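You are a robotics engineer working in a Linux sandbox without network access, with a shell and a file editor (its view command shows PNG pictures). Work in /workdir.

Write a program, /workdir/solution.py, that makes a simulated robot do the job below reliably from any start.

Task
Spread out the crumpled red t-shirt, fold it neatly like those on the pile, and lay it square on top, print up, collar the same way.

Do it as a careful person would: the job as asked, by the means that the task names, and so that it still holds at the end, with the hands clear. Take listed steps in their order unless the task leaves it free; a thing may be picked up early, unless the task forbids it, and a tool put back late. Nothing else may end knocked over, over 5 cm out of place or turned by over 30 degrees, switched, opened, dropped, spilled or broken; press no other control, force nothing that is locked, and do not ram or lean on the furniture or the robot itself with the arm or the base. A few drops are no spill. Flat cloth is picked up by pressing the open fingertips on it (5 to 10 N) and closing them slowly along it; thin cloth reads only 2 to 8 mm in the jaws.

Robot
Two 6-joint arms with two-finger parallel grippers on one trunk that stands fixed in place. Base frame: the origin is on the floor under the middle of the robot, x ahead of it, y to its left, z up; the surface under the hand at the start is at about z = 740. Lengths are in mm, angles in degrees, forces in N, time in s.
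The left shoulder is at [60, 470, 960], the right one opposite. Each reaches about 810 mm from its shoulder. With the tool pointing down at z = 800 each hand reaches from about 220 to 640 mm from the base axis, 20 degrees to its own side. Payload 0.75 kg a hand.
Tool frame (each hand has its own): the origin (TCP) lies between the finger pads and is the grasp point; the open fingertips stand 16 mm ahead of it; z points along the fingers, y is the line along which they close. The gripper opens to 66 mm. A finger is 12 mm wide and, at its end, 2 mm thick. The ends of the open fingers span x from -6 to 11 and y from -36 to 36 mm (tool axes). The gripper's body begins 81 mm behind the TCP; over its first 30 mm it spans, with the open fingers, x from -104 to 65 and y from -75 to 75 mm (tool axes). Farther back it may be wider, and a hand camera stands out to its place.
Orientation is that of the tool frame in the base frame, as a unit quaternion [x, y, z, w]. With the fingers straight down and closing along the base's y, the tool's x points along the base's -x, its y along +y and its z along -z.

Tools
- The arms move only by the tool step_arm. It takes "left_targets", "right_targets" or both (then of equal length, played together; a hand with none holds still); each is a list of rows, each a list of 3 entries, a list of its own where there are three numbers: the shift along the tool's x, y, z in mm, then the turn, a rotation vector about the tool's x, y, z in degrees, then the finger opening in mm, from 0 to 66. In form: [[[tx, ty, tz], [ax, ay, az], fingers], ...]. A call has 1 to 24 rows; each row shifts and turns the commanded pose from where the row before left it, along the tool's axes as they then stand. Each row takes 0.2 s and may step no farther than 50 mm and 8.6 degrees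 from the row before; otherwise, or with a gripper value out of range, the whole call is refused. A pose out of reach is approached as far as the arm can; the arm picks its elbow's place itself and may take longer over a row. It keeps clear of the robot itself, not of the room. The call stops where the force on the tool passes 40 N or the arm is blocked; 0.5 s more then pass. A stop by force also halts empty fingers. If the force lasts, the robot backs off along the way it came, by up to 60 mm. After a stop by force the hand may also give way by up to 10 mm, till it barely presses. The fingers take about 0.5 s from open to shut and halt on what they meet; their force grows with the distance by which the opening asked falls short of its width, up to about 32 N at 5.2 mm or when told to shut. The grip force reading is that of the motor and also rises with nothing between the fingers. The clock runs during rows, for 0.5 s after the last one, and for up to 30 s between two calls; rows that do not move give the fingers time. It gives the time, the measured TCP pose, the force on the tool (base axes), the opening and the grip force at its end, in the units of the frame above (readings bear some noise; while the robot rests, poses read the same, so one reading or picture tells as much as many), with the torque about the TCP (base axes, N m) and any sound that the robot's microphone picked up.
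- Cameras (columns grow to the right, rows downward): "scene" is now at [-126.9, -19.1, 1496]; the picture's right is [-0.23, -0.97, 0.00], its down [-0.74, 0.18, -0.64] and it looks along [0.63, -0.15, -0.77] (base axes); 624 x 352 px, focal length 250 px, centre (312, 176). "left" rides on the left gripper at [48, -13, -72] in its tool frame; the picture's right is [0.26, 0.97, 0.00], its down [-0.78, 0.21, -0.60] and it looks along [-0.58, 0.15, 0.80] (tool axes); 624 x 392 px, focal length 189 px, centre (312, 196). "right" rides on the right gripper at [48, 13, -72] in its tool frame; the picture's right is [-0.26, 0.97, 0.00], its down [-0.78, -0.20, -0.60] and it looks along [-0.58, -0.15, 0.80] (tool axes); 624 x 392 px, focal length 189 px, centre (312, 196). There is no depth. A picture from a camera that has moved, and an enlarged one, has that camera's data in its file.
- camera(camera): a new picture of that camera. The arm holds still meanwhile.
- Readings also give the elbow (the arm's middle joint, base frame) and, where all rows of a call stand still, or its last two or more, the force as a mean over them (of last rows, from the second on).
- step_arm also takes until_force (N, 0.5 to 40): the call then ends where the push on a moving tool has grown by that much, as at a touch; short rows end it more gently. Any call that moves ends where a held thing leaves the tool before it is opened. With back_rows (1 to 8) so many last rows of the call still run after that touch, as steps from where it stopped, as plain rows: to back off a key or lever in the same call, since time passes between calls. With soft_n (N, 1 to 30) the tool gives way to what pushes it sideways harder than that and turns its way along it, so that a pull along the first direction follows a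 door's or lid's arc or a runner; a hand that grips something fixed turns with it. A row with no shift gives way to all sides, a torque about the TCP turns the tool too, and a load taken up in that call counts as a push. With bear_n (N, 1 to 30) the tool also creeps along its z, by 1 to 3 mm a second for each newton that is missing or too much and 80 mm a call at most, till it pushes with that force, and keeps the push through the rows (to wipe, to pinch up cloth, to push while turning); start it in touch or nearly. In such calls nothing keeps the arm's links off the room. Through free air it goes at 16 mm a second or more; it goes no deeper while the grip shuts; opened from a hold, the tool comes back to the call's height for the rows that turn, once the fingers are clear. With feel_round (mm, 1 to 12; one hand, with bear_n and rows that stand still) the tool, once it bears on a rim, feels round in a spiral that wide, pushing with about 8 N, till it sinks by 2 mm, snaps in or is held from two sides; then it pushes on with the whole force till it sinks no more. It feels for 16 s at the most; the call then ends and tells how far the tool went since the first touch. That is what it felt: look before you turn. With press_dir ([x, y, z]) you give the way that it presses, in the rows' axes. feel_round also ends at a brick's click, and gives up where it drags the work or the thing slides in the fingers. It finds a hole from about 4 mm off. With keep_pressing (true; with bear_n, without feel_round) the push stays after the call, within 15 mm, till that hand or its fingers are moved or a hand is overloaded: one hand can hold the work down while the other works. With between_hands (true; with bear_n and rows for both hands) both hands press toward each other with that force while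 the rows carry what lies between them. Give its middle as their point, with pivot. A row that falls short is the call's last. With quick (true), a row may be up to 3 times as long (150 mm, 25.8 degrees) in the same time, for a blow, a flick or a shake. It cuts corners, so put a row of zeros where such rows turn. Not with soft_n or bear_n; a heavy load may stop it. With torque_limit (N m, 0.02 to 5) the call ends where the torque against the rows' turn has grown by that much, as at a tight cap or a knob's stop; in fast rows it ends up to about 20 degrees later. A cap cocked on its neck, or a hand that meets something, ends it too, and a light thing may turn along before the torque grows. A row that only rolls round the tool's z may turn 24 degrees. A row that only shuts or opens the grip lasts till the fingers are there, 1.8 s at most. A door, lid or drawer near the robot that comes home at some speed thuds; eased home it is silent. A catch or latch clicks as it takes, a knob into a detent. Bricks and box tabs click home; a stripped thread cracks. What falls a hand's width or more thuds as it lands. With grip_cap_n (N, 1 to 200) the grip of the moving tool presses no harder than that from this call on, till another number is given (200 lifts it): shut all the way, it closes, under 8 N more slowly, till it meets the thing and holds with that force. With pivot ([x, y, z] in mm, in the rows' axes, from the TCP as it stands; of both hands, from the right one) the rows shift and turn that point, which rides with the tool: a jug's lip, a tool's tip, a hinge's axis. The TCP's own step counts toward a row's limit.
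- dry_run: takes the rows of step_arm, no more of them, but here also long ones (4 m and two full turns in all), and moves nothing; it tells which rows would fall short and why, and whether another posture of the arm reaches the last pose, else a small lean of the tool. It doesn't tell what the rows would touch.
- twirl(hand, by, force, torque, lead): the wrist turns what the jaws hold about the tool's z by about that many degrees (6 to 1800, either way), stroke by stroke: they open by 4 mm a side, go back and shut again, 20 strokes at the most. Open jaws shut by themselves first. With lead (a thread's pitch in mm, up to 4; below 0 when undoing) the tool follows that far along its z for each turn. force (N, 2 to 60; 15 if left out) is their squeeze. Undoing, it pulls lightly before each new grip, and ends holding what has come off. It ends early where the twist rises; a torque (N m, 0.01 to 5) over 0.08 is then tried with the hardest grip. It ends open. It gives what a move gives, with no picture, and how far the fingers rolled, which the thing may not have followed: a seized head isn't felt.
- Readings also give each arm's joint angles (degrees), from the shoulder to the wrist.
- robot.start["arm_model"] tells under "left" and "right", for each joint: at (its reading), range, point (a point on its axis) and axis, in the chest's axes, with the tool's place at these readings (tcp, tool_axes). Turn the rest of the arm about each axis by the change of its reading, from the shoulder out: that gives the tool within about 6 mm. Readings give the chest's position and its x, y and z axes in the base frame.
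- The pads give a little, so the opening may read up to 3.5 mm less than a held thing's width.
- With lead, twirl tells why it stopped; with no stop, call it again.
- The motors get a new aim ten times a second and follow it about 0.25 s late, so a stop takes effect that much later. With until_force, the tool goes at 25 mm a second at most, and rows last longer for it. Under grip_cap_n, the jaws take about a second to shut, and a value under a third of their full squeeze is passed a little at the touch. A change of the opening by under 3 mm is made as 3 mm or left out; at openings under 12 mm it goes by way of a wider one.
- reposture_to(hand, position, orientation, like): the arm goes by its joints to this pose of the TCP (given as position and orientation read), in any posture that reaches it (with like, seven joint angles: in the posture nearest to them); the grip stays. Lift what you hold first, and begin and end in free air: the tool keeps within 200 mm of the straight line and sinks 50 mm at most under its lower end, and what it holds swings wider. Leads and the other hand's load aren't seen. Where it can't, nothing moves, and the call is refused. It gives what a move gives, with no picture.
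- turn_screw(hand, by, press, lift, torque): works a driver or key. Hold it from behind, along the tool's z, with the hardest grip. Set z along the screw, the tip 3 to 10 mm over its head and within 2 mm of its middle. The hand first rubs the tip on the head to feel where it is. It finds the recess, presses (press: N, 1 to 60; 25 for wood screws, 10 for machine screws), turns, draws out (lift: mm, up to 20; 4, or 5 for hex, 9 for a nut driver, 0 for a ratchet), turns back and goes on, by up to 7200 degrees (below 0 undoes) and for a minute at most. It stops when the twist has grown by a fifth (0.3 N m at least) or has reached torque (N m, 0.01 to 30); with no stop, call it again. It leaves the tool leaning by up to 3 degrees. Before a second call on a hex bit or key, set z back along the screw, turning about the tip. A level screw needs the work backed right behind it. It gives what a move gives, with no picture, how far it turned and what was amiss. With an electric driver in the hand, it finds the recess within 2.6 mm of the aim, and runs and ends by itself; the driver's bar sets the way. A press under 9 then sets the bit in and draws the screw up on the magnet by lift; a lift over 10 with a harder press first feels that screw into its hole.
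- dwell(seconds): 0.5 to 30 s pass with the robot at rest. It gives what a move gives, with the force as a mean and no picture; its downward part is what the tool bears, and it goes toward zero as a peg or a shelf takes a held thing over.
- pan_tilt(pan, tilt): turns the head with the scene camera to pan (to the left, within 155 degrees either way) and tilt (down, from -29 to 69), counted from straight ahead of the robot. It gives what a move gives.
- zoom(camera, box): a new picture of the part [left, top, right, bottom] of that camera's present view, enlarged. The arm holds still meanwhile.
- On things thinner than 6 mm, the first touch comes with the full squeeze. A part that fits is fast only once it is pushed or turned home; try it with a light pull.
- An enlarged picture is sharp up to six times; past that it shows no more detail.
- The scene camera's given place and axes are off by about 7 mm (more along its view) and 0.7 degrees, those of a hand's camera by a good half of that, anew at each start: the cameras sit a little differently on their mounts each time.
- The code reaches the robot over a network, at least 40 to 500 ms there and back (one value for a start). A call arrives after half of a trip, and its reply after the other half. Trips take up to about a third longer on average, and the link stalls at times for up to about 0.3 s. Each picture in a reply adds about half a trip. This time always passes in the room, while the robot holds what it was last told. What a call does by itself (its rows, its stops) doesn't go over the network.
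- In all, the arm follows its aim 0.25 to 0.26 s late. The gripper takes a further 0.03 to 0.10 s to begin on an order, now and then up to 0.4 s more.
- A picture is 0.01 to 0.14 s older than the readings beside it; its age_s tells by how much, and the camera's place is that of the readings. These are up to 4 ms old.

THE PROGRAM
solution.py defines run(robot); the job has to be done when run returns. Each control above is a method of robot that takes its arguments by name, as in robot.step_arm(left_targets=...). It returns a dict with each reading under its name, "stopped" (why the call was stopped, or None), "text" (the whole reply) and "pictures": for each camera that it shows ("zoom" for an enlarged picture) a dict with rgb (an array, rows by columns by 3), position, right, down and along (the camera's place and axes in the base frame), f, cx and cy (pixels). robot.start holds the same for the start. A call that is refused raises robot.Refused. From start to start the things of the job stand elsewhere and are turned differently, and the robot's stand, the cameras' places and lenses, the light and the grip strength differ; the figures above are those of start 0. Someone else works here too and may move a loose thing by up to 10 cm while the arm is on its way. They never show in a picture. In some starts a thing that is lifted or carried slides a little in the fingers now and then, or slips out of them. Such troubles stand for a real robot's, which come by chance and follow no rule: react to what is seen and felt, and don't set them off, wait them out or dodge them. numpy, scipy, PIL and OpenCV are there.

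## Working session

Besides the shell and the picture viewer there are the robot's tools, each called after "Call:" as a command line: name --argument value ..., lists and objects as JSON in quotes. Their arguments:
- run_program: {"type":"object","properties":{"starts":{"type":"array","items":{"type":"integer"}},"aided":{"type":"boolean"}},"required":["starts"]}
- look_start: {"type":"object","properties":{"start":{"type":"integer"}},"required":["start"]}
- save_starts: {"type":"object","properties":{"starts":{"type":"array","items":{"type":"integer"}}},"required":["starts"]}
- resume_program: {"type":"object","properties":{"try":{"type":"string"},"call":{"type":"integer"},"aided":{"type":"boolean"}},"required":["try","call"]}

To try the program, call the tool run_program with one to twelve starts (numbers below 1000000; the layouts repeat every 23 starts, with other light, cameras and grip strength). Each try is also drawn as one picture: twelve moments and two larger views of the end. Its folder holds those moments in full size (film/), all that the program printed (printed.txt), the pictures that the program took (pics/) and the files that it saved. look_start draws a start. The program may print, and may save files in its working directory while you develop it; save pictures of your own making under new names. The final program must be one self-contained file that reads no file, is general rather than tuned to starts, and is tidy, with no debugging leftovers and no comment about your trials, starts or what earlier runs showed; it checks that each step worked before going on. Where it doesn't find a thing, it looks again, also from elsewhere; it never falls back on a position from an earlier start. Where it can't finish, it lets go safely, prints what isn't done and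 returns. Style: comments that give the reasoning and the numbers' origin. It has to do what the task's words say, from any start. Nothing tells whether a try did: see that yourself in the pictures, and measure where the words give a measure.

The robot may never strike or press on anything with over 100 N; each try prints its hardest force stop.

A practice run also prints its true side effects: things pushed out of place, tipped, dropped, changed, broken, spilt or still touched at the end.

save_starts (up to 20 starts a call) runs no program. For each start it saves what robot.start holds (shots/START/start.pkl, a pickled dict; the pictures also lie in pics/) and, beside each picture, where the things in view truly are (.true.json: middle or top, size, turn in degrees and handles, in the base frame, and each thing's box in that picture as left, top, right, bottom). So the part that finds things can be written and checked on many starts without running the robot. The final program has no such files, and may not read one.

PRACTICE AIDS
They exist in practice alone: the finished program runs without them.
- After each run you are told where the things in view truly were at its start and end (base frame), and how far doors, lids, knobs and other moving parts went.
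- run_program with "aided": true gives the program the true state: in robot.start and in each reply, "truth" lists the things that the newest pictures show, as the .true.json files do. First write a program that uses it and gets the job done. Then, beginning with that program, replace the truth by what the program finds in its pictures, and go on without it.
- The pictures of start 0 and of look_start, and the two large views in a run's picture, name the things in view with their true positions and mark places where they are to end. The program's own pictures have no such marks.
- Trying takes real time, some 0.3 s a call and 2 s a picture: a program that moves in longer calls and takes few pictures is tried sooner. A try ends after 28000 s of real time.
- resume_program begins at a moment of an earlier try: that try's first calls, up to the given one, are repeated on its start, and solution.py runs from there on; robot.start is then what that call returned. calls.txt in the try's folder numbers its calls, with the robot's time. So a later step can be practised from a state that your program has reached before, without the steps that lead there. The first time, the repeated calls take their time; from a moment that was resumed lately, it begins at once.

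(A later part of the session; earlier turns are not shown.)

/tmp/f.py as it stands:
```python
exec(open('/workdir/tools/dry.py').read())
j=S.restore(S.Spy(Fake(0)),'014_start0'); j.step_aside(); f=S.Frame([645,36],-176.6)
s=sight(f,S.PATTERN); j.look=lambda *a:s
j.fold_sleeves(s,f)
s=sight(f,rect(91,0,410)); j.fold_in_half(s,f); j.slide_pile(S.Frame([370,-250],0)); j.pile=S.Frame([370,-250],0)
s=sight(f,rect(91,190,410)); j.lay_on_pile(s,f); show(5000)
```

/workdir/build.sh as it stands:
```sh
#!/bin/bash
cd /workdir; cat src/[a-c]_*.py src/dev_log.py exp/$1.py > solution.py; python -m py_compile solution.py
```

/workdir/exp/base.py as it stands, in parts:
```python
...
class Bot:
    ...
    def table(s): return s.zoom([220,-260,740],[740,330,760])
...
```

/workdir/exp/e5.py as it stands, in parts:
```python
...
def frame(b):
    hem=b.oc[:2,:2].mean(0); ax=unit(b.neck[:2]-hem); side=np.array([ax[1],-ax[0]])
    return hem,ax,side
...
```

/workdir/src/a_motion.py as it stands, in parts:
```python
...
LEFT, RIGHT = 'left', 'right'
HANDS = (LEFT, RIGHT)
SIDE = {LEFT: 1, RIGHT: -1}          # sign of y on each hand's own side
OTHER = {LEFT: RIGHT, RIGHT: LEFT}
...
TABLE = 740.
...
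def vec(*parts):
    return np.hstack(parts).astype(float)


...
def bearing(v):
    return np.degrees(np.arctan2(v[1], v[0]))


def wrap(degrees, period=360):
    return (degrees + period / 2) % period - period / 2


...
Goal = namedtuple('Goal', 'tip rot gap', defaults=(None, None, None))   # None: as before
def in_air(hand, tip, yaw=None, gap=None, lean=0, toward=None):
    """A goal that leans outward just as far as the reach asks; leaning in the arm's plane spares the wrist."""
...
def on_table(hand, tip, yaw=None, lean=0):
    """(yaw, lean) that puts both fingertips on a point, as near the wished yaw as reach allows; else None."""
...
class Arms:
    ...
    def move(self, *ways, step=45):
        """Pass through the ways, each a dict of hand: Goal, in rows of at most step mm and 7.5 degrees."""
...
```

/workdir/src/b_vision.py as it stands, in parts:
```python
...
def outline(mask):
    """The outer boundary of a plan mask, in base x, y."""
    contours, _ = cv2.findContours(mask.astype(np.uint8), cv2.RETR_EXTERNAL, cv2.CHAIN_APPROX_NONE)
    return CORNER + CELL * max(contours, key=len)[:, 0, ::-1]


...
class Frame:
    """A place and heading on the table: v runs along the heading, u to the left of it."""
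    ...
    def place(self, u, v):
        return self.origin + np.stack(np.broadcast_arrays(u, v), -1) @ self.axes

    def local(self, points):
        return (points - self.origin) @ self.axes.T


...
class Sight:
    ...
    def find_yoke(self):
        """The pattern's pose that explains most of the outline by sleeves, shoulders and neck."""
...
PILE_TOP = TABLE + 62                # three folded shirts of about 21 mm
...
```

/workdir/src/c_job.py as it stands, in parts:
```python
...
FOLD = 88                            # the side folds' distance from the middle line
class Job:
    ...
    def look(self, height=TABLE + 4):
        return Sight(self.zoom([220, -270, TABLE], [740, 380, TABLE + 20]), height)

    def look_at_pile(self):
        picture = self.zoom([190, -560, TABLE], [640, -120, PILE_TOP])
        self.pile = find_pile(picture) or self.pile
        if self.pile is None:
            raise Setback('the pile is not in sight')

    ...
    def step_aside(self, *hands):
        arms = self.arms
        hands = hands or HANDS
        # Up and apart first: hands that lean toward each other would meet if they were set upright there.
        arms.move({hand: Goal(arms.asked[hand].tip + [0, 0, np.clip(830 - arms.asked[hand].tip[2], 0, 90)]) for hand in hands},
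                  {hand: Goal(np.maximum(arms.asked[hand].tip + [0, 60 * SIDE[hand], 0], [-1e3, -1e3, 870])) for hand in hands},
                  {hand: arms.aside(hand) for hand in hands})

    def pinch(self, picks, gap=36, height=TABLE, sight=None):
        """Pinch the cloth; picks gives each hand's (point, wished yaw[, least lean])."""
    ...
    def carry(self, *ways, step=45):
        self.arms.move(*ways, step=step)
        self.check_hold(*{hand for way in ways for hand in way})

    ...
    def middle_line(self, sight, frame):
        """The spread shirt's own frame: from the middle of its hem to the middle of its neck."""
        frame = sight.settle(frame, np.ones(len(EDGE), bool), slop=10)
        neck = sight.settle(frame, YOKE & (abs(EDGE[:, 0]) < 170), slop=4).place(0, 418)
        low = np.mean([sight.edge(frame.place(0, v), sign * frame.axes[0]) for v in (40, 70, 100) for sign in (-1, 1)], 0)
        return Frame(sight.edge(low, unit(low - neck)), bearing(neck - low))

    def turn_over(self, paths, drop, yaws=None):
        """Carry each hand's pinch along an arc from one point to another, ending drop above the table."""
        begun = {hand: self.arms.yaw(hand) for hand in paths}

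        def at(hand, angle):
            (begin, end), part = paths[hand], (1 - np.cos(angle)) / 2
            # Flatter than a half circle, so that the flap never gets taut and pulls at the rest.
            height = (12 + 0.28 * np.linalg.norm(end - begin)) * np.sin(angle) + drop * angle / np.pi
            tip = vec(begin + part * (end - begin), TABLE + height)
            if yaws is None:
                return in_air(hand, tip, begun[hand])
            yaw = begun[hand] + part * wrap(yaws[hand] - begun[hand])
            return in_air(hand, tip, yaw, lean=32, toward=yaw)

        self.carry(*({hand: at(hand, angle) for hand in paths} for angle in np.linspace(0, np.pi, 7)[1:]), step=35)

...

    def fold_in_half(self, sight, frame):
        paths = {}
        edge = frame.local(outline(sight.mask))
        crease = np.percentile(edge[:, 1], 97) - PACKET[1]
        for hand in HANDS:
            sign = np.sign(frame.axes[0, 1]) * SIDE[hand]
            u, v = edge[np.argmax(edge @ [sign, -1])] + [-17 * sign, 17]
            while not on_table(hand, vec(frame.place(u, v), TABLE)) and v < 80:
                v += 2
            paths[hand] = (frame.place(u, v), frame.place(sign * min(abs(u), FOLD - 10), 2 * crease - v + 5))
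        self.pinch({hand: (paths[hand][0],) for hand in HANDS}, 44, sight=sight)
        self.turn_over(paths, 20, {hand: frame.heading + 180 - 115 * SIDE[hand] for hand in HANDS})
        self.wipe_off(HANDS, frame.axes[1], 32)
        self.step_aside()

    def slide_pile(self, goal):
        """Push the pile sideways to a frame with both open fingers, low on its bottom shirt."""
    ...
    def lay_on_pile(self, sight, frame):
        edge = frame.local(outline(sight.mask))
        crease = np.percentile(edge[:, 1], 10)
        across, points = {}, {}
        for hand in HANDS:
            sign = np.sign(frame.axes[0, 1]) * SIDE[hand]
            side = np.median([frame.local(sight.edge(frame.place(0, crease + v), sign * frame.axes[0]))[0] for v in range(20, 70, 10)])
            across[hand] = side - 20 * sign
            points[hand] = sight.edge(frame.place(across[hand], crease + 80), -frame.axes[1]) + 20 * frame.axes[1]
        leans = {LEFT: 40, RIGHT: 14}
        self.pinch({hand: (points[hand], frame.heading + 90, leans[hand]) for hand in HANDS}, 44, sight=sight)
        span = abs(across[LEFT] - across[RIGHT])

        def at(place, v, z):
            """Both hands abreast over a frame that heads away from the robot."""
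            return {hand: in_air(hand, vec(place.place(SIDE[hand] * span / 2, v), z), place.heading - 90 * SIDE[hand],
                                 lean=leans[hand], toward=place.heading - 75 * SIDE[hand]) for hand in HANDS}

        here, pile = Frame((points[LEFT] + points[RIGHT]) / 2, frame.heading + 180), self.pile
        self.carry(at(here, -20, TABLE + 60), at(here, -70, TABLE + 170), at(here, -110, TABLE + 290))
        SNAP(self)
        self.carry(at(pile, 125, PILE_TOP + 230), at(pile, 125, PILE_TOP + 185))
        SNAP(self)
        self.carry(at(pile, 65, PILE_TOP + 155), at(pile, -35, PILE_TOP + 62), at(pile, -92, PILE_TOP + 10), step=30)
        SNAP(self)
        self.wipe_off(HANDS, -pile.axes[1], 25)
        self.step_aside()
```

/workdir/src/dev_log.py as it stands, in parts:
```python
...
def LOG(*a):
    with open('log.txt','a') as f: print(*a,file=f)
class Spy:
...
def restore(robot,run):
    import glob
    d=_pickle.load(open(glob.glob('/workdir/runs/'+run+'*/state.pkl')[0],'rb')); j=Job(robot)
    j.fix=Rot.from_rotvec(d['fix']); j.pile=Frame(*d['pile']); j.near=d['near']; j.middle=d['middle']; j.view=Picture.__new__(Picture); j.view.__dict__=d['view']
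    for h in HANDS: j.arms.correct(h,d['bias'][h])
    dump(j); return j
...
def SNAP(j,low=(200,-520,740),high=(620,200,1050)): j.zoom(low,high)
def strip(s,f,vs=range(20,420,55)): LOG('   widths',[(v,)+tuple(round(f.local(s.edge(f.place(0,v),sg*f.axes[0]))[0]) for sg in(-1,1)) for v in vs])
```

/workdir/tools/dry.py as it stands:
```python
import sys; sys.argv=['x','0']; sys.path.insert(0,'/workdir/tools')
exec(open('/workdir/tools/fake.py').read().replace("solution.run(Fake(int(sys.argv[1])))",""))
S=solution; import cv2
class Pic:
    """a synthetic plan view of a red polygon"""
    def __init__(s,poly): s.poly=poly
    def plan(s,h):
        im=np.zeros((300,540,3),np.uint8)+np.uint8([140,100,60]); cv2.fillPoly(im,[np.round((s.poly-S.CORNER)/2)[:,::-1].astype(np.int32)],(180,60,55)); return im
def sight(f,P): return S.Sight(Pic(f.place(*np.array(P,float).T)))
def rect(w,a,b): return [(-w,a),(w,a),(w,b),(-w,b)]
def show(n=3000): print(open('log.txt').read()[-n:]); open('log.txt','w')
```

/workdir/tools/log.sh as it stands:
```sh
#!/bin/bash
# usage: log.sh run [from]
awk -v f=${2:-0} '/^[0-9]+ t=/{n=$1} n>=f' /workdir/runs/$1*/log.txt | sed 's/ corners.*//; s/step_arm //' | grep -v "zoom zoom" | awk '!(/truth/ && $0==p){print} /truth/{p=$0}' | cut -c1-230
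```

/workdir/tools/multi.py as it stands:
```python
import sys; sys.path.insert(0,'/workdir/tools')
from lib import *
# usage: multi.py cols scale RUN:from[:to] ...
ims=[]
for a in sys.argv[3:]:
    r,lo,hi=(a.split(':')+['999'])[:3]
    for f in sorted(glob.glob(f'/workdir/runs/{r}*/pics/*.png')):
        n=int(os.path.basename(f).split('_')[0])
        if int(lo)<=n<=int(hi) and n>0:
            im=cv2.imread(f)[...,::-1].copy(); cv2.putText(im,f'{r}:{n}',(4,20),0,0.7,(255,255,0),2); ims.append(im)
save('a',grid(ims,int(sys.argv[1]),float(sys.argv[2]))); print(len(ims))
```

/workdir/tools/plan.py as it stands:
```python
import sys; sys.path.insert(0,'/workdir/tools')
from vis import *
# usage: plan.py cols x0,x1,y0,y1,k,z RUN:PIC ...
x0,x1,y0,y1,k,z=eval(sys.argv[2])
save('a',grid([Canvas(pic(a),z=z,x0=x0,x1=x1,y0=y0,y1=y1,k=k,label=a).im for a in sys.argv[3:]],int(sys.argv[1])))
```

View /workdir/view/a.png

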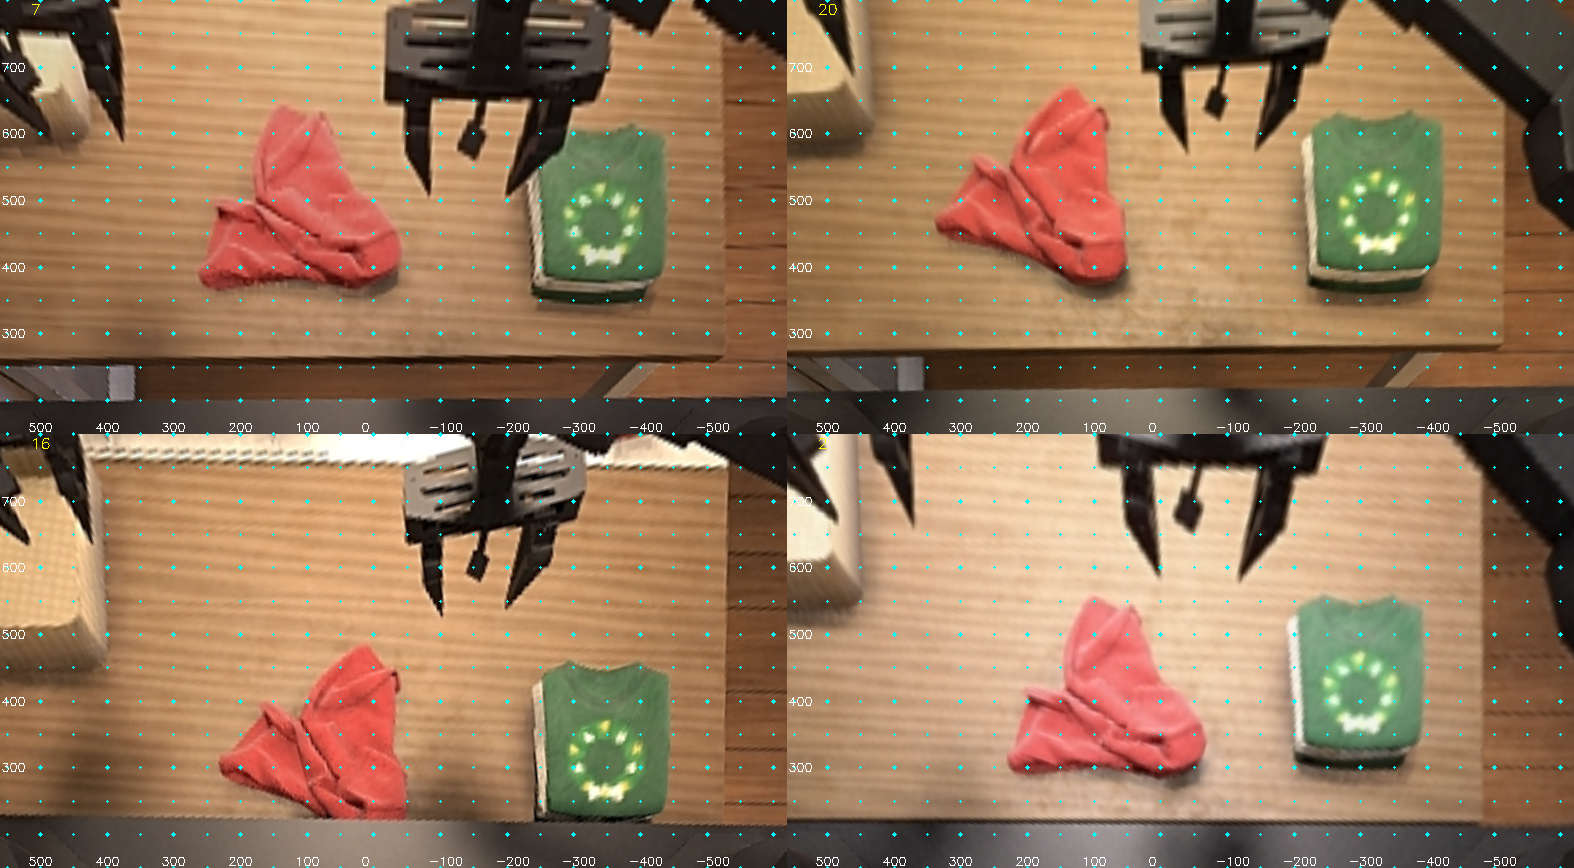

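```bash
cd /workdir; python - <<'E'
s=open('/workdir/src/c_job.py').read()
a=s.index("    def turn_over("); b=s.index("    def fold_in_half(")
s=s[:a]+'''    def turn_over(self, paths, apex, drop, yaws=None):
        """Carry each hand's pinch along an arc from one point to another, ending drop above the table."""
        begun = {hand: self.arms.yaw(hand) for hand in paths}

        def at(hand, part, rise):
            begin, end = paths[hand]
            tip = vec(begin + part * (end - begin), TABLE + rise * apex + (1 - rise) * part * drop)
            if yaws is None:
                return in_air(hand, tip, begun[hand])
            yaw = begun[hand] + part * wrap(yaws[hand] - begun[hand])
            return in_air(hand, tip, yaw, lean=32, toward=yaw)

        self.carry(*({hand: at(hand, *each) for hand in paths}
                     for each in ((0.22, 0.6), (0.5, 1), (0.8, 0.92), (0.97, 0.5), (1, 0))), step=35)

    def wipe_off(self, hands, way, length):
        """Let go on the move: the cloth's end stands upright in the jaws, and the trailing finger lays it flat."""
        tips = {hand: self.arms.asked[hand].tip for hand in hands}
        self.arms.move(*({hand: Goal(tips[hand] + vec(part * length * way, up), gap=24) for hand in hands}
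                         for part, up in ((0.05, 0), (0.2, 0), (0.55, 0), (1, 0), (1.1, 40))))

    def fold_hem_flaps(self, sight, frame):
        outward = {hand: np.sign(frame.axes[0, 1]) * SIDE[hand] * frame.axes[0] for hand in HANDS}
        middle = frame.place(0, 45)
        points = {hand: sight.edge(middle, outward[hand]) - 16 * outward[hand] for hand in HANDS}
        self.pinch({hand: (points[hand], frame.heading) for hand in HANDS}, 36, sight=sight)
        for hand in HANDS:
            self.turn_over({hand: (points[hand], middle + 15 * outward[hand] + 10 * frame.axes[1])}, 95, 14)
            SNAP(self,(220,-270,740),(740,380,760))
            self.wipe_off([hand], -outward[hand], 25)
            self.step_aside(hand)

    def fold_sleeves(self, sight, frame):
        signs = {hand: np.sign(frame.axes[0, 1]) * SIDE[hand] for hand in HANDS}
        edge = frame.local(outline(sight.mask))
        tips = {hand: edge[np.argmax(edge @ [signs[hand], 0.15])] - [20 * signs[hand], 3] for hand in HANDS}
        self.pinch({hand: (frame.place(*tips[hand]), frame.heading) for hand in HANDS}, 40, sight=sight)
        for hand, drop in zip(HANDS, (6, 12)):
            outward = signs[hand] * frame.axes[0]
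            self.turn_over({hand: (frame.place(*tips[hand]), frame.place(signs[hand] * (2 * FOLD + 20 - 228), 320))}, 80, drop + 22)
            sight = self.look(TABLE + 8)
            fold = np.median([(sight.edge(frame.place(0, each), outward) - frame.origin) @ outward for each in range(320, 375, 10)])
            more = np.clip(2 * (fold - FOLD), 0, 50)
            LOG('fold at', fold, 'more', more); strip(sight,frame)
            self.carry({hand: Goal(self.arms.asked[hand].tip - vec(more * outward, 0))},
                       {hand: Goal(self.arms.asked[hand].tip - vec(more * outward, 22))}, step=25)
            self.wipe_off([hand], -outward, 45)
            self.step_aside(hand)
            strip(self.look(TABLE + 10), frame)

'''+s[b:]
s=s.replace("self.turn_over(paths, 20, {","self.turn_over(paths, 110, 20, {")
s=s.replace("at(pile, 65, PILE_TOP + 155), at(pile, -35, PILE_TOP + 62), at(pile, -92, PILE_TOP + 10)","at(pile, 55, PILE_TOP + 155), at(pile, -50, PILE_TOP + 62), at(pile, -105, PILE_TOP + 12)")
s=s.replace("at(pile, 125, PILE_TOP + 230), at(pile, 125, PILE_TOP + 185)","at(pile, 115, PILE_TOP + 235), at(pile, 115, PILE_TOP + 195)")
s=s.replace("self.wipe_off(HANDS, -pile.axes[1], 25)","self.wipe_off(HANDS, -pile.axes[1], 15)")
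open('/workdir/src/c_job.py','w').write(s)
E
cat > exp/j4.py <<'E'
def run(robot):
    robot=Spy(robot); j=restore(robot,'014_start0'); a=j.arms
    try:
        s=j.look(); f=j.middle_line(s,s.find_yoke()); LOG('frame',f.origin,f.heading)
        j.fold_hem_flaps(s,f); s=j.look(); strip(s,f)
        j.fold_sleeves(s,f)
        s=j.look(TABLE+10)
        j.fold_in_half(s,f)
        home=j.pile
        j.slide_pile(Frame([370,-250],-5)); j.look_at_pile(); LOG('pile',j.pile.origin,j.pile.heading)
        s=j.look(TABLE+15); strip(s,f,range(200,420,35))
        j.lay_on_pile(s,f)
        j.look_at_pile()
        j.slide_pile(home)
        j.look_at_pile()
    except Setback as e: print(e)
E
./build.sh j4; sed -i 's/^j.fold_sleeves(s,f)/j.fold_hem_flaps(s,f); j.fold_sleeves(s,f)/' /tmp/f.py; python /tmp/f.py | grep "reach\|Error"
```

```text
(no output)
```

Call:
resume_program --try "017_start0" --call 44 --aided true

```text
start 0: the program ran to its end; ended at 117 s after 23 calls; force stops 1, the hardest at 40 N; side effects: holiday tee is still touched; picture: runs/024_start0/film.png
truly, at the start (base frame, mm): small red t-shirt middle [394.0, 42.0, 753.0], its own corners (two of the hem, then the upper outer ends) [[438.0, 176.0, 757.0], [318.0, 35.0, 741.0], [571.0, 74.0, 744.0], [424.0, 3.0, 756.0]], the middle of its top edge [422.0, 15.0, 750.0], 35% lying open; folded green t-shirt middle [370.0, -381.0, 792.0], turned -90.0 degrees; folded cream t-shirt middle [378.0, -375.0, 771.0], turned -89.0 degrees; folded green t-shirt middle [370.0, -383.0, 750.0], turned -91.0 degrees
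truly, at the end (base frame, mm): small red t-shirt middle [432.0, 0.0, 749.0], its own corners (two of the hem, then the upper outer ends) [[639.0, 48.0, 760.0], [623.0, 21.0, 751.0], [366.0, -192.0, 756.0], [342.0, -22.0, 754.0]], the middle of its top edge [253.0, 19.0, 742.0], 55% lying open; folded cream t-shirt middle [378.0, -375.0, 771.0], turned -89.0 degrees; folded green t-shirt middle [370.0, -383.0, 750.0], turned -91.0 degrees; folded green t-shirt middle [370.0, -381.0, 792.0], turned -90.0 degrees
a move ended early: stopped in row 3 (left hand): the force on the tool passed its limit at 40 N (the readings are from after the stop); the commanded pose is now the measured one
```

```bash
cd /workdir; tools/log.sh 024 | cut -c1-200 | grep -v "^ *truth\|step_aside" | tail -50; python tools/multi.py 4 0.64 024:63
```

```text
frame [644.80585573  35.60206685] -176.62517432368182
2 t=76.8 real=9 pinch<fold_hem_flaps | l [603, 179, 801] F[2, -2, 3] gap 36.0/0 | r [616, -116, 799] F[-5, -4, 3] gap 36.2/0
4 t=78.5 real=7 pinch<fold_hem_flaps | l [597, 173, 744] F[3, 0, 10] gap 35.8/0 | r [614, -109, 746] F[-12, -9, 10] gap 35.9/0
5 t=80.0 real=21 pinch<fold_hem_flaps | l [597, 168, 744] F[-7, 3, 9] gap 2.6/32 | r [613, -105, 746] F[-5, -5, 6] gap 2.2/32
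6 t=83.0 real=47 carry<turn_over | l [604, 56, 768] F[3, -1, 2] gap 2.6/32
8 t=85.1 real=19 wipe_off<fold_hem_flaps | l [597, 34, 771] F[-1, 2, -5] gap 23.6/0
10 t=91.8 real=41 carry<turn_over | r [603, 11, 769] F[2, 2, 3] gap 2.0/32
12 t=94.0 real=26 wipe_off<fold_hem_flaps | r [594, 32, 769] F[3, 2, -6] gap 24.0/0
   widths [(20, -50, 67), (75, -74, 74), (130, -100, 83), (185, -159, 101), (240, -215, 175), (295, -195, 221), (350, -133, 171), (405, 0, 80)]
15 t=101.0 real=5 pinch<fold_sleeves | l [390, 230, 798] F[2, 0, 3] gap 39.6/0 | r [379, -186, 799] F[1, 0, 2] gap 40.0/0
17 t=102.7 real=7 pinch<fold_sleeves | l [383, 225, 743] F[1, 1, 16] gap 39.6/0 | r [373, -183, 743] F[1, 0, 14] gap 39.6/0
18 t=108.9 real=104 pinch<fold_sleeves | l [384, 223, 743] F[-2, 1, 16] gap 3.6/5 | r [373, -180, 742] F[2, 1, 14] gap 2.4/31
19 t=112.0 real=55 carry<turn_over | l [342, -7, 772] F[-7, 11, 2] gap 2.2/32
fold at 87.99999999999997 more 0.0
   widths [(20, 0, 0), (75, 0, 0), (130, 0, 0), (185, -72, 0), (240, -71, 201), (295, -80, 217), (350, -88, 174), (405, 0, 48)]
21 t=113.5 real=22 carry<fold_sleeves | l [343, -10, 753] F[-1, 3, 3] gap 2.2/32
22 t=115.2 real=32 wipe_off<fold_sleeves | l [353, -42, 767] F[-11, 33, -5] gap 24.2/0
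    !! stopped in row 3 (left hand): the force on the tool passed its limit at 40 N (the readings are from after the stop); the commanded pose is now the measured one ['stops so far: 1, the hardest at
5
```

View /workdir/view/a.png

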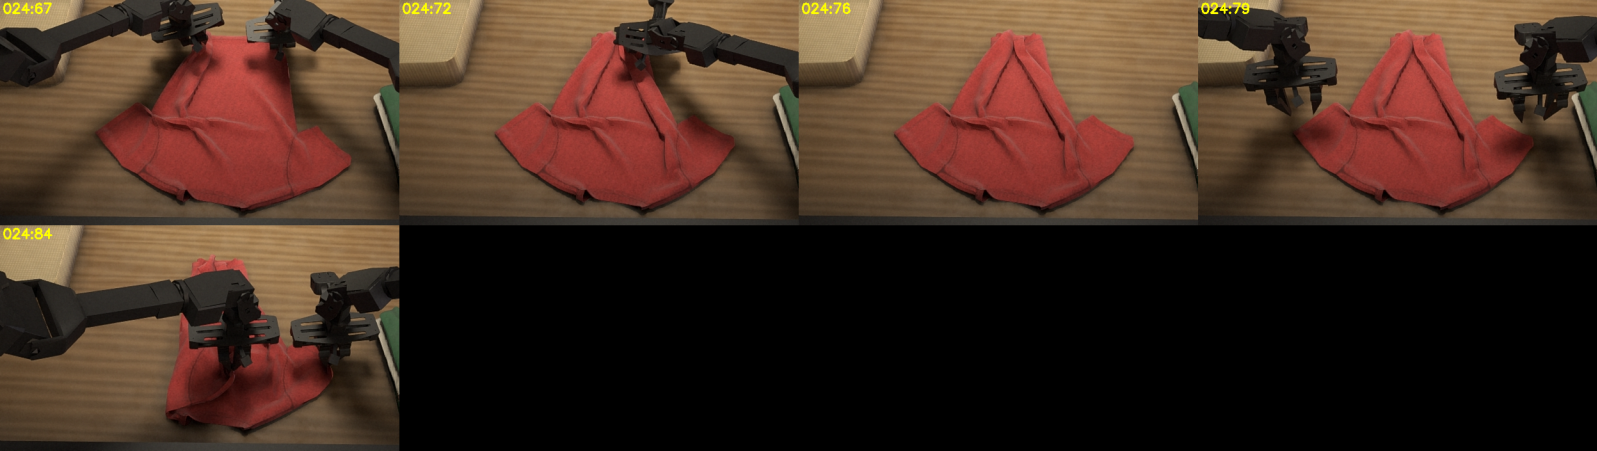

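```bash
cd /workdir; python tools/plan.py 2 200,700,-250,300,.85,746 024:076 024:084; tools/log.sh 024 | cut -c1-200 | grep -B1 "^ *truth" | cut -c1-150 | grep -v "^--" | head -30
```

```text
     truth [[630, 196, 751], [641, -112, 742], [314, -218, 748], [323, 254, 755]] neck [236, 23, 742] open 0.94 top 770.0
4 t=78.5 real=7 pinch<fold_hem_flaps | l [597, 173, 744] F[3, 0, 10] gap 35.8/0 | r [614, -109, 746] F[-12, -9, 10] gap 35.9/0
     truth [[630, 194, 751], [641, -112, 742], [314, -218, 748], [323, 254, 755]] neck [236, 23, 742] open 0.94 top 770.0
5 t=80.0 real=21 pinch<fold_hem_flaps | l [597, 168, 744] F[-7, 3, 9] gap 2.6/32 | r [613, -105, 746] F[-5, -5, 6] gap 2.2/32
     truth [[627, 188, 751], [639, -120, 742], [316, -217, 749], [325, 254, 755]] neck [236, 23, 742] open 0.93 top 770.0
6 t=83.0 real=47 carry<turn_over | l [604, 56, 768] F[3, -1, 2] gap 2.6/32
     truth [[636, 73, 773], [638, -121, 742], [316, -218, 749], [378, 244, 753]] neck [245, 29, 743] open 0.82 top 787.0
     truth [[637, 72, 771], [638, -121, 742], [316, -218, 749], [378, 244, 753]] neck [245, 29, 743] open 0.82 top 786.0
8 t=85.1 real=19 wipe_off<fold_hem_flaps | l [597, 34, 771] F[-1, 2, -5] gap 23.6/0
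     truth [[637, 45, 770], [638, -121, 742], [316, -218, 749], [378, 245, 753]] neck [245, 29, 743] open 0.82 top 789.0
9 t=88.8 real=47 step_aside<fold_hem_flaps | l [305, 469, 983] F[8, 0, 2] gap 39.6/0
     truth [[639, 48, 750], [638, -121, 742], [316, -218, 749], [378, 245, 753]] neck [245, 29, 743] open 0.83 top 778.0
10 t=91.8 real=41 carry<turn_over | r [603, 11, 769] F[2, 2, 3] gap 2.0/32
     truth [[639, 48, 750], [624, -2, 754], [356, -197, 749], [378, 245, 753]] neck [246, 28, 743] open 0.7 top 778.0
     truth [[639, 48, 750], [628, 8, 756], [356, -197, 749], [378, 245, 753]] neck [246, 28, 743] open 0.7 top 778.0
12 t=94.0 real=26 wipe_off<fold_hem_flaps | r [594, 32, 769] F[3, 2, -6] gap 24.0/0
     truth [[641, 48, 755], [623, 22, 755], [356, -197, 749], [378, 245, 753]] neck [246, 28, 743] open 0.69 top 781.0
13 t=97.9 real=28 step_aside<fold_hem_flaps | r [304, -469, 986] F[8, 0, 1] gap 40.0/0
     truth [[641, 48, 754], [625, 23, 752], [356, -197, 749], [378, 245, 753]] neck [246, 28, 743] open 0.69 top 780.0
17 t=102.7 real=7 pinch<fold_sleeves | l [383, 225, 743] F[1, 1, 16] gap 39.6/0 | r [373, -183, 743] F[1, 0, 14] gap 39.6/0
     truth [[641, 48, 754], [625, 23, 752], [359, -194, 751], [376, 244, 741]] neck [246, 28, 743] open 0.69 top 780.0
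18 t=108.9 real=104 pinch<fold_sleeves | l [384, 223, 743] F[-2, 1, 16] gap 3.6/5 | r [373, -180, 742] F[2, 1, 14] gap 2.4/31
     truth [[636, 50, 750], [623, 22, 752], [362, -187, 756], [379, 225, 741]] neck [254, 27, 743] open 0.7 top 776.0
19 t=112.0 real=55 carry<turn_over | l [342, -7, 772] F[-7, 11, 2] gap 2.2/32
     truth [[639, 47, 761], [623, 21, 751], [362, -187, 756], [338, -3, 769]] neck [252, 24, 742] open 0.55 top 783.0
     truth [[639, 48, 760], [623, 21, 752], [362, -187, 756], [338, -4, 769]] neck [252, 24, 742] open 0.55 top 782.0
21 t=113.5 real=22 carry<fold_sleeves | l [343, -10, 753] F[-1, 3, 3] gap 2.2/32
     truth [[638, 47, 762], [623, 21, 751], [362, -187, 756], [340, -6, 751]] neck [252, 24, 742] open 0.55 top 783.0
22 t=115.2 real=32 wipe_off<fold_sleeves | l [353, -42, 767] F[-11, 33, -5] gap 24.2/0
     truth [[639, 48, 760], [623, 21, 751], [369, -195, 756], [346, -21, 751]] neck [253, 17, 742] open 0.55 top 782.0
```

View /workdir/view/a.png

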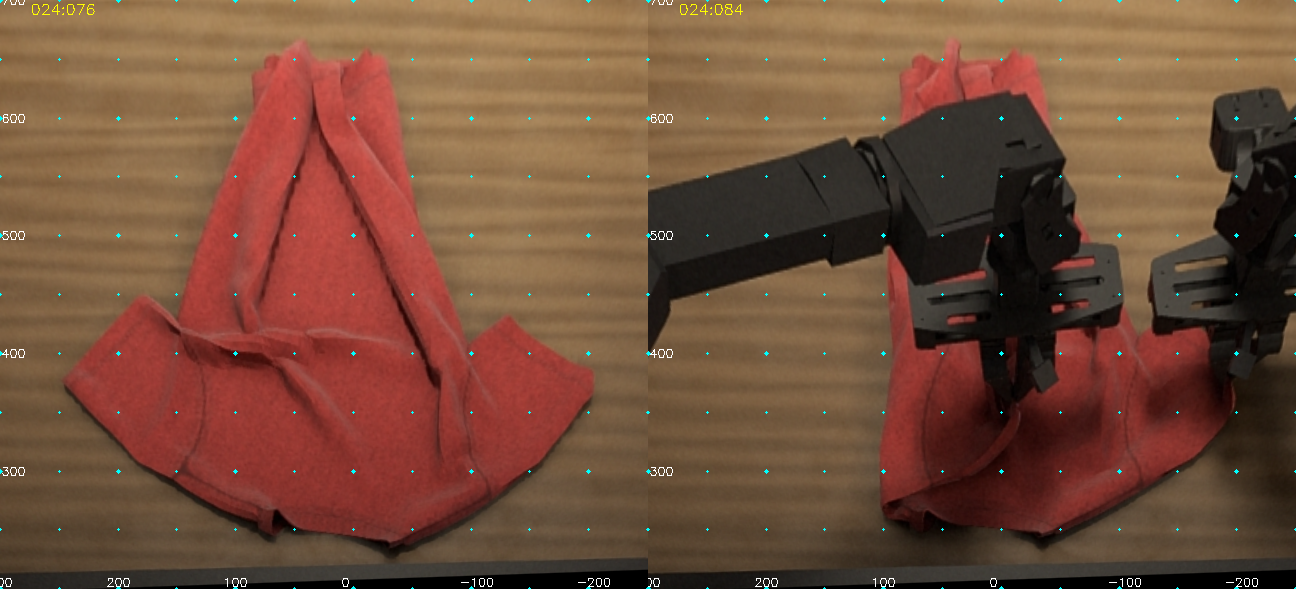

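```bash
cd /workdir
cp src/c_job.py exp/c_job_024.py
python - <<'E'
s=open('/workdir/src/c_job.py').read()
a=s.index("    def turn_over("); b=s.index("    def fold_in_half(")
s=s[:a]+'''    def turn_over(self, arcs, lean=0):
        """Carry each hand's pinch over to a point; arcs gives its (end, apex over the table, turn of the jaws)."""
        arms = self.arms
        begun = {hand: (arms.tip(hand), arms.yaw(hand)) for hand in arcs}

        def at(hand, part, rise):
            (begin, yaw), (end, apex, turn) = begun[hand], arcs[hand]
            tip = begin + part * (end - begin)
            tip[2] += rise * (TABLE + apex - tip[2])
            yaw += part * turn
            return in_air(hand, tip, yaw, lean=lean, toward=yaw if lean else None)

        self.carry(*({hand: at(hand, *each) for hand in arcs}
                     for each in ((0.22, 0.6), (0.5, 1), (0.8, 0.92), (0.97, 0.5), (1, 0))), step=35)

    def wipe_off(self, wipes):
        """Let go on the move: the cloth's end stands upright in the jaws, and the trailing finger lays it flat."""
        tips = {hand: self.arms.asked[hand].tip for hand in wipes}
        self.arms.move(*({hand: Goal(tips[hand] + vec(part * wipes[hand], up), gap=24) for hand in wipes}
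                         for part, up in ((0.05, 0), (0.2, 0), (0.55, 0), (1, 0), (1.1, 40))))
        self.step_aside(*wipes)

    def fold_side(self, sight, frame, hand, drop):
        """Fold one side in: its own hand takes it at the hem, the other reaches across for the sleeve."""
        arms, other = self.arms, OTHER[hand]
        sign = np.sign(frame.axes[0, 1]) * SIDE[hand]
        outward = sign * frame.axes[0]
        hem = sight.edge(frame.place(0, 35), outward) - 17 * outward
        normal = vec(0.55 * sign, 0.835)       # of the sleeve's upper edge
        across = normal @ frame.axes
        for u in range(230, 140, -5):
            sleeve = sight.edge(frame.place(sign * u, np.interp(u, (148, 255), (390, 320))) - 45 * across, across) - 18 * across
            if on_table(other, vec(sleeve, TABLE)):
                break
        self.pinch({hand: (hem, frame.heading), other: (sleeve, bearing(across) + 90)}, 40, sight=sight)
        u, v = frame.local(sleeve)
        LOG('sleeve at', u, v)
        mirrored = normal * [-1, 1] @ frame.axes
        self.turn_over({hand: (vec(frame.place(sign * 25, 35), TABLE + 16), 75, 0),
                        other: (vec(frame.place(sign * (2 * FOLD + 10) - u, v), TABLE + drop + 16), 85,
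                                wrap(bearing(mirrored) + 90 - arms.yaw(other) - 114 * SIDE[other], 180) + 114 * SIDE[other])})
        sight = self.look(TABLE + 8)
        fold = np.median([(sight.edge(frame.place(0, each), outward) - frame.origin) @ outward for each in range(300, 380, 10)])
        LOG('fold at', fold); strip(sight,frame)
        self.carry({other: Goal(arms.asked[other].tip - [0, 0, 16]), hand: Goal(arms.asked[hand].tip - [0, 0, 8])})
        self.wipe_off({hand: -25 * outward, other: 30 * mirrored})

'''+s[b:]
s=s.replace('''            paths[hand] = (frame.place(u, v), frame.place(sign * min(abs(u), FOLD - 10), 2 * crease - v + 5))
        self.pinch({hand: (paths[hand][0],) for hand in HANDS}, 44, sight=sight)
        self.turn_over(paths, 110, 20, {hand: frame.heading + 180 - 115 * SIDE[hand] for hand in HANDS})
        self.wipe_off(HANDS, frame.axes[1], 32)
        self.step_aside()
''','''            paths[hand] = (frame.place(u, v), frame.place(sign * min(abs(u), FOLD - 10), 2 * crease - v + 5))
        self.pinch({hand: (paths[hand][0],) for hand in HANDS}, 44, sight=sight)
        self.turn_over({hand: (vec(paths[hand][1], TABLE + 20), 110, wrap(frame.heading + 180 - 115 * SIDE[hand] - self.arms.yaw(hand)))
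                        for hand in HANDS}, lean=32)
        self.wipe_off({hand: 32 * frame.axes[1] for hand in HANDS})
''')
s=s.replace('''        self.wipe_off(HANDS, -pile.axes[1], 15)
        self.step_aside()
''','''        self.wipe_off({hand: -15 * pile.axes[1] for hand in HANDS})
''')
open('/workdir/src/c_job.py','w').write(s)
s=open('/workdir/exp/j4.py').read()
s=s.replace('''        j.fold_hem_flaps(s,f); s=j.look(); strip(s,f)
        j.fold_sleeves(s,f)
        s=j.look(TABLE+10)
''','''        j.fold_side(s,f,RIGHT,6); s=j.look(); strip(s,f)
        j.fold_side(s,f,LEFT,12)
        s=j.look(TABLE+10); strip(s,f)
''')
open('/workdir/exp/j4.py','w').write(s)
E
./build.sh j4; sed -i "s/^j.fold_hem_flaps.*/j.fold_side(s,f,'right',6); j.fold_side(s,f,'left',6)/" /tmp/f.py;  python /tmp/f.py | grep -v "zoom\|widths" | cut -c1-150 | sed 's/F\[[^]]*\]//g; s/real=0 step_arm//'| head -24
```

```text
reach right [603.  25. 758.] 1
1 t=2.7  step_aside | l [300, 470, 980]  gap 40.0/0 | r [301, -470, 980]  gap 40.0/0
2 t=7.0  pinch<fold_side | l [330, -193, 785]  gap 40.0/0 | r [619, -102, 785]  gap 40.0/0
3 t=8.1  pinch<fold_side | l [330, -193, 738]  gap 40.0/0 | r [619, -102, 738]  gap 40.0/0
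4 t=9.4  pinch<fold_side | l [330, -193, 732]  gap 2.3/0 | r [619, -102, 732]  gap 2.3/0
sleeve at 210.0999999999999 327.8671962616823
5 t=14.1  carry<turn_over | l [316, 40, 762]  gap 2.3/0 | r [612, 9, 756]  gap 2.3/0
fold at 233.49999999999991
6 t=15.0  carry<fold_side | l [316, 40, 746]  gap 2.3/0 | r [612, 9, 748]  gap 2.3/0
7 t=16.7  wipe_off<fold_side | l [287, 57, 786]  gap 24.0/0 | r [611, 37, 788]  gap 24.0/0
8 t=20.6  step_aside<wipe_off | l [300, 470, 980]  gap 40.0/0 | r [301, -470, 980]  gap 40.0/0
9 t=24.9  pinch<fold_side | l [602, 170, 785]  gap 40.0/0 | r [293, 206, 785]  gap 40.0/0
10 t=26.0  pinch<fold_side | l [602, 170, 738]  gap 40.0/0 | r [293, 206, 738]  gap 40.0/0
11 t=27.3  pinch<fold_side | l [602, 170, 732]  gap 2.3/0 | r [293, 206, 732]  gap 2.3/0
sleeve at -190.65000000000003 341.78630841121503
12 t=31.8  carry<turn_over | l [608, 59, 756]  gap 2.3/0 | r [305, 11, 762]  gap 2.3/0
fold at 234.00000000000003
13 t=32.7  carry<fold_side | l [608, 59, 748]  gap 2.3/0 | r [305, 11, 746]  gap 2.3/0
14 t=34.4  wipe_off<fold_side | l [610, 31, 788]  gap 24.0/0 | r [278, -9, 786]  gap 24.0/0
15 t=38.1  step_aside<wipe_off | l [300, 470, 980]  gap 40.0/0 | r [301, -470, 980]  gap 40.0/0
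16 t=41.8  pinch<fold_in_half | l [622, 108, 785]  gap 44.0/0 | r [631, -36, 785]  gap 44.0/0
17 t=42.9  pinch<fold_in_half | l [622, 108, 738]  gap 44.0/0 | r [631, -36, 738]  gap 44.0/0
18 t=44.2  pinch<fold_in_half | l [622, 108, 732]  gap 2.3/0 | r [631, -36, 732]  gap 2.3/0
19 t=48.1  carry<turn_over | l [276, 87, 760]  gap 2.3/0 | r [286, -57, 760]  gap 2.3/0
```

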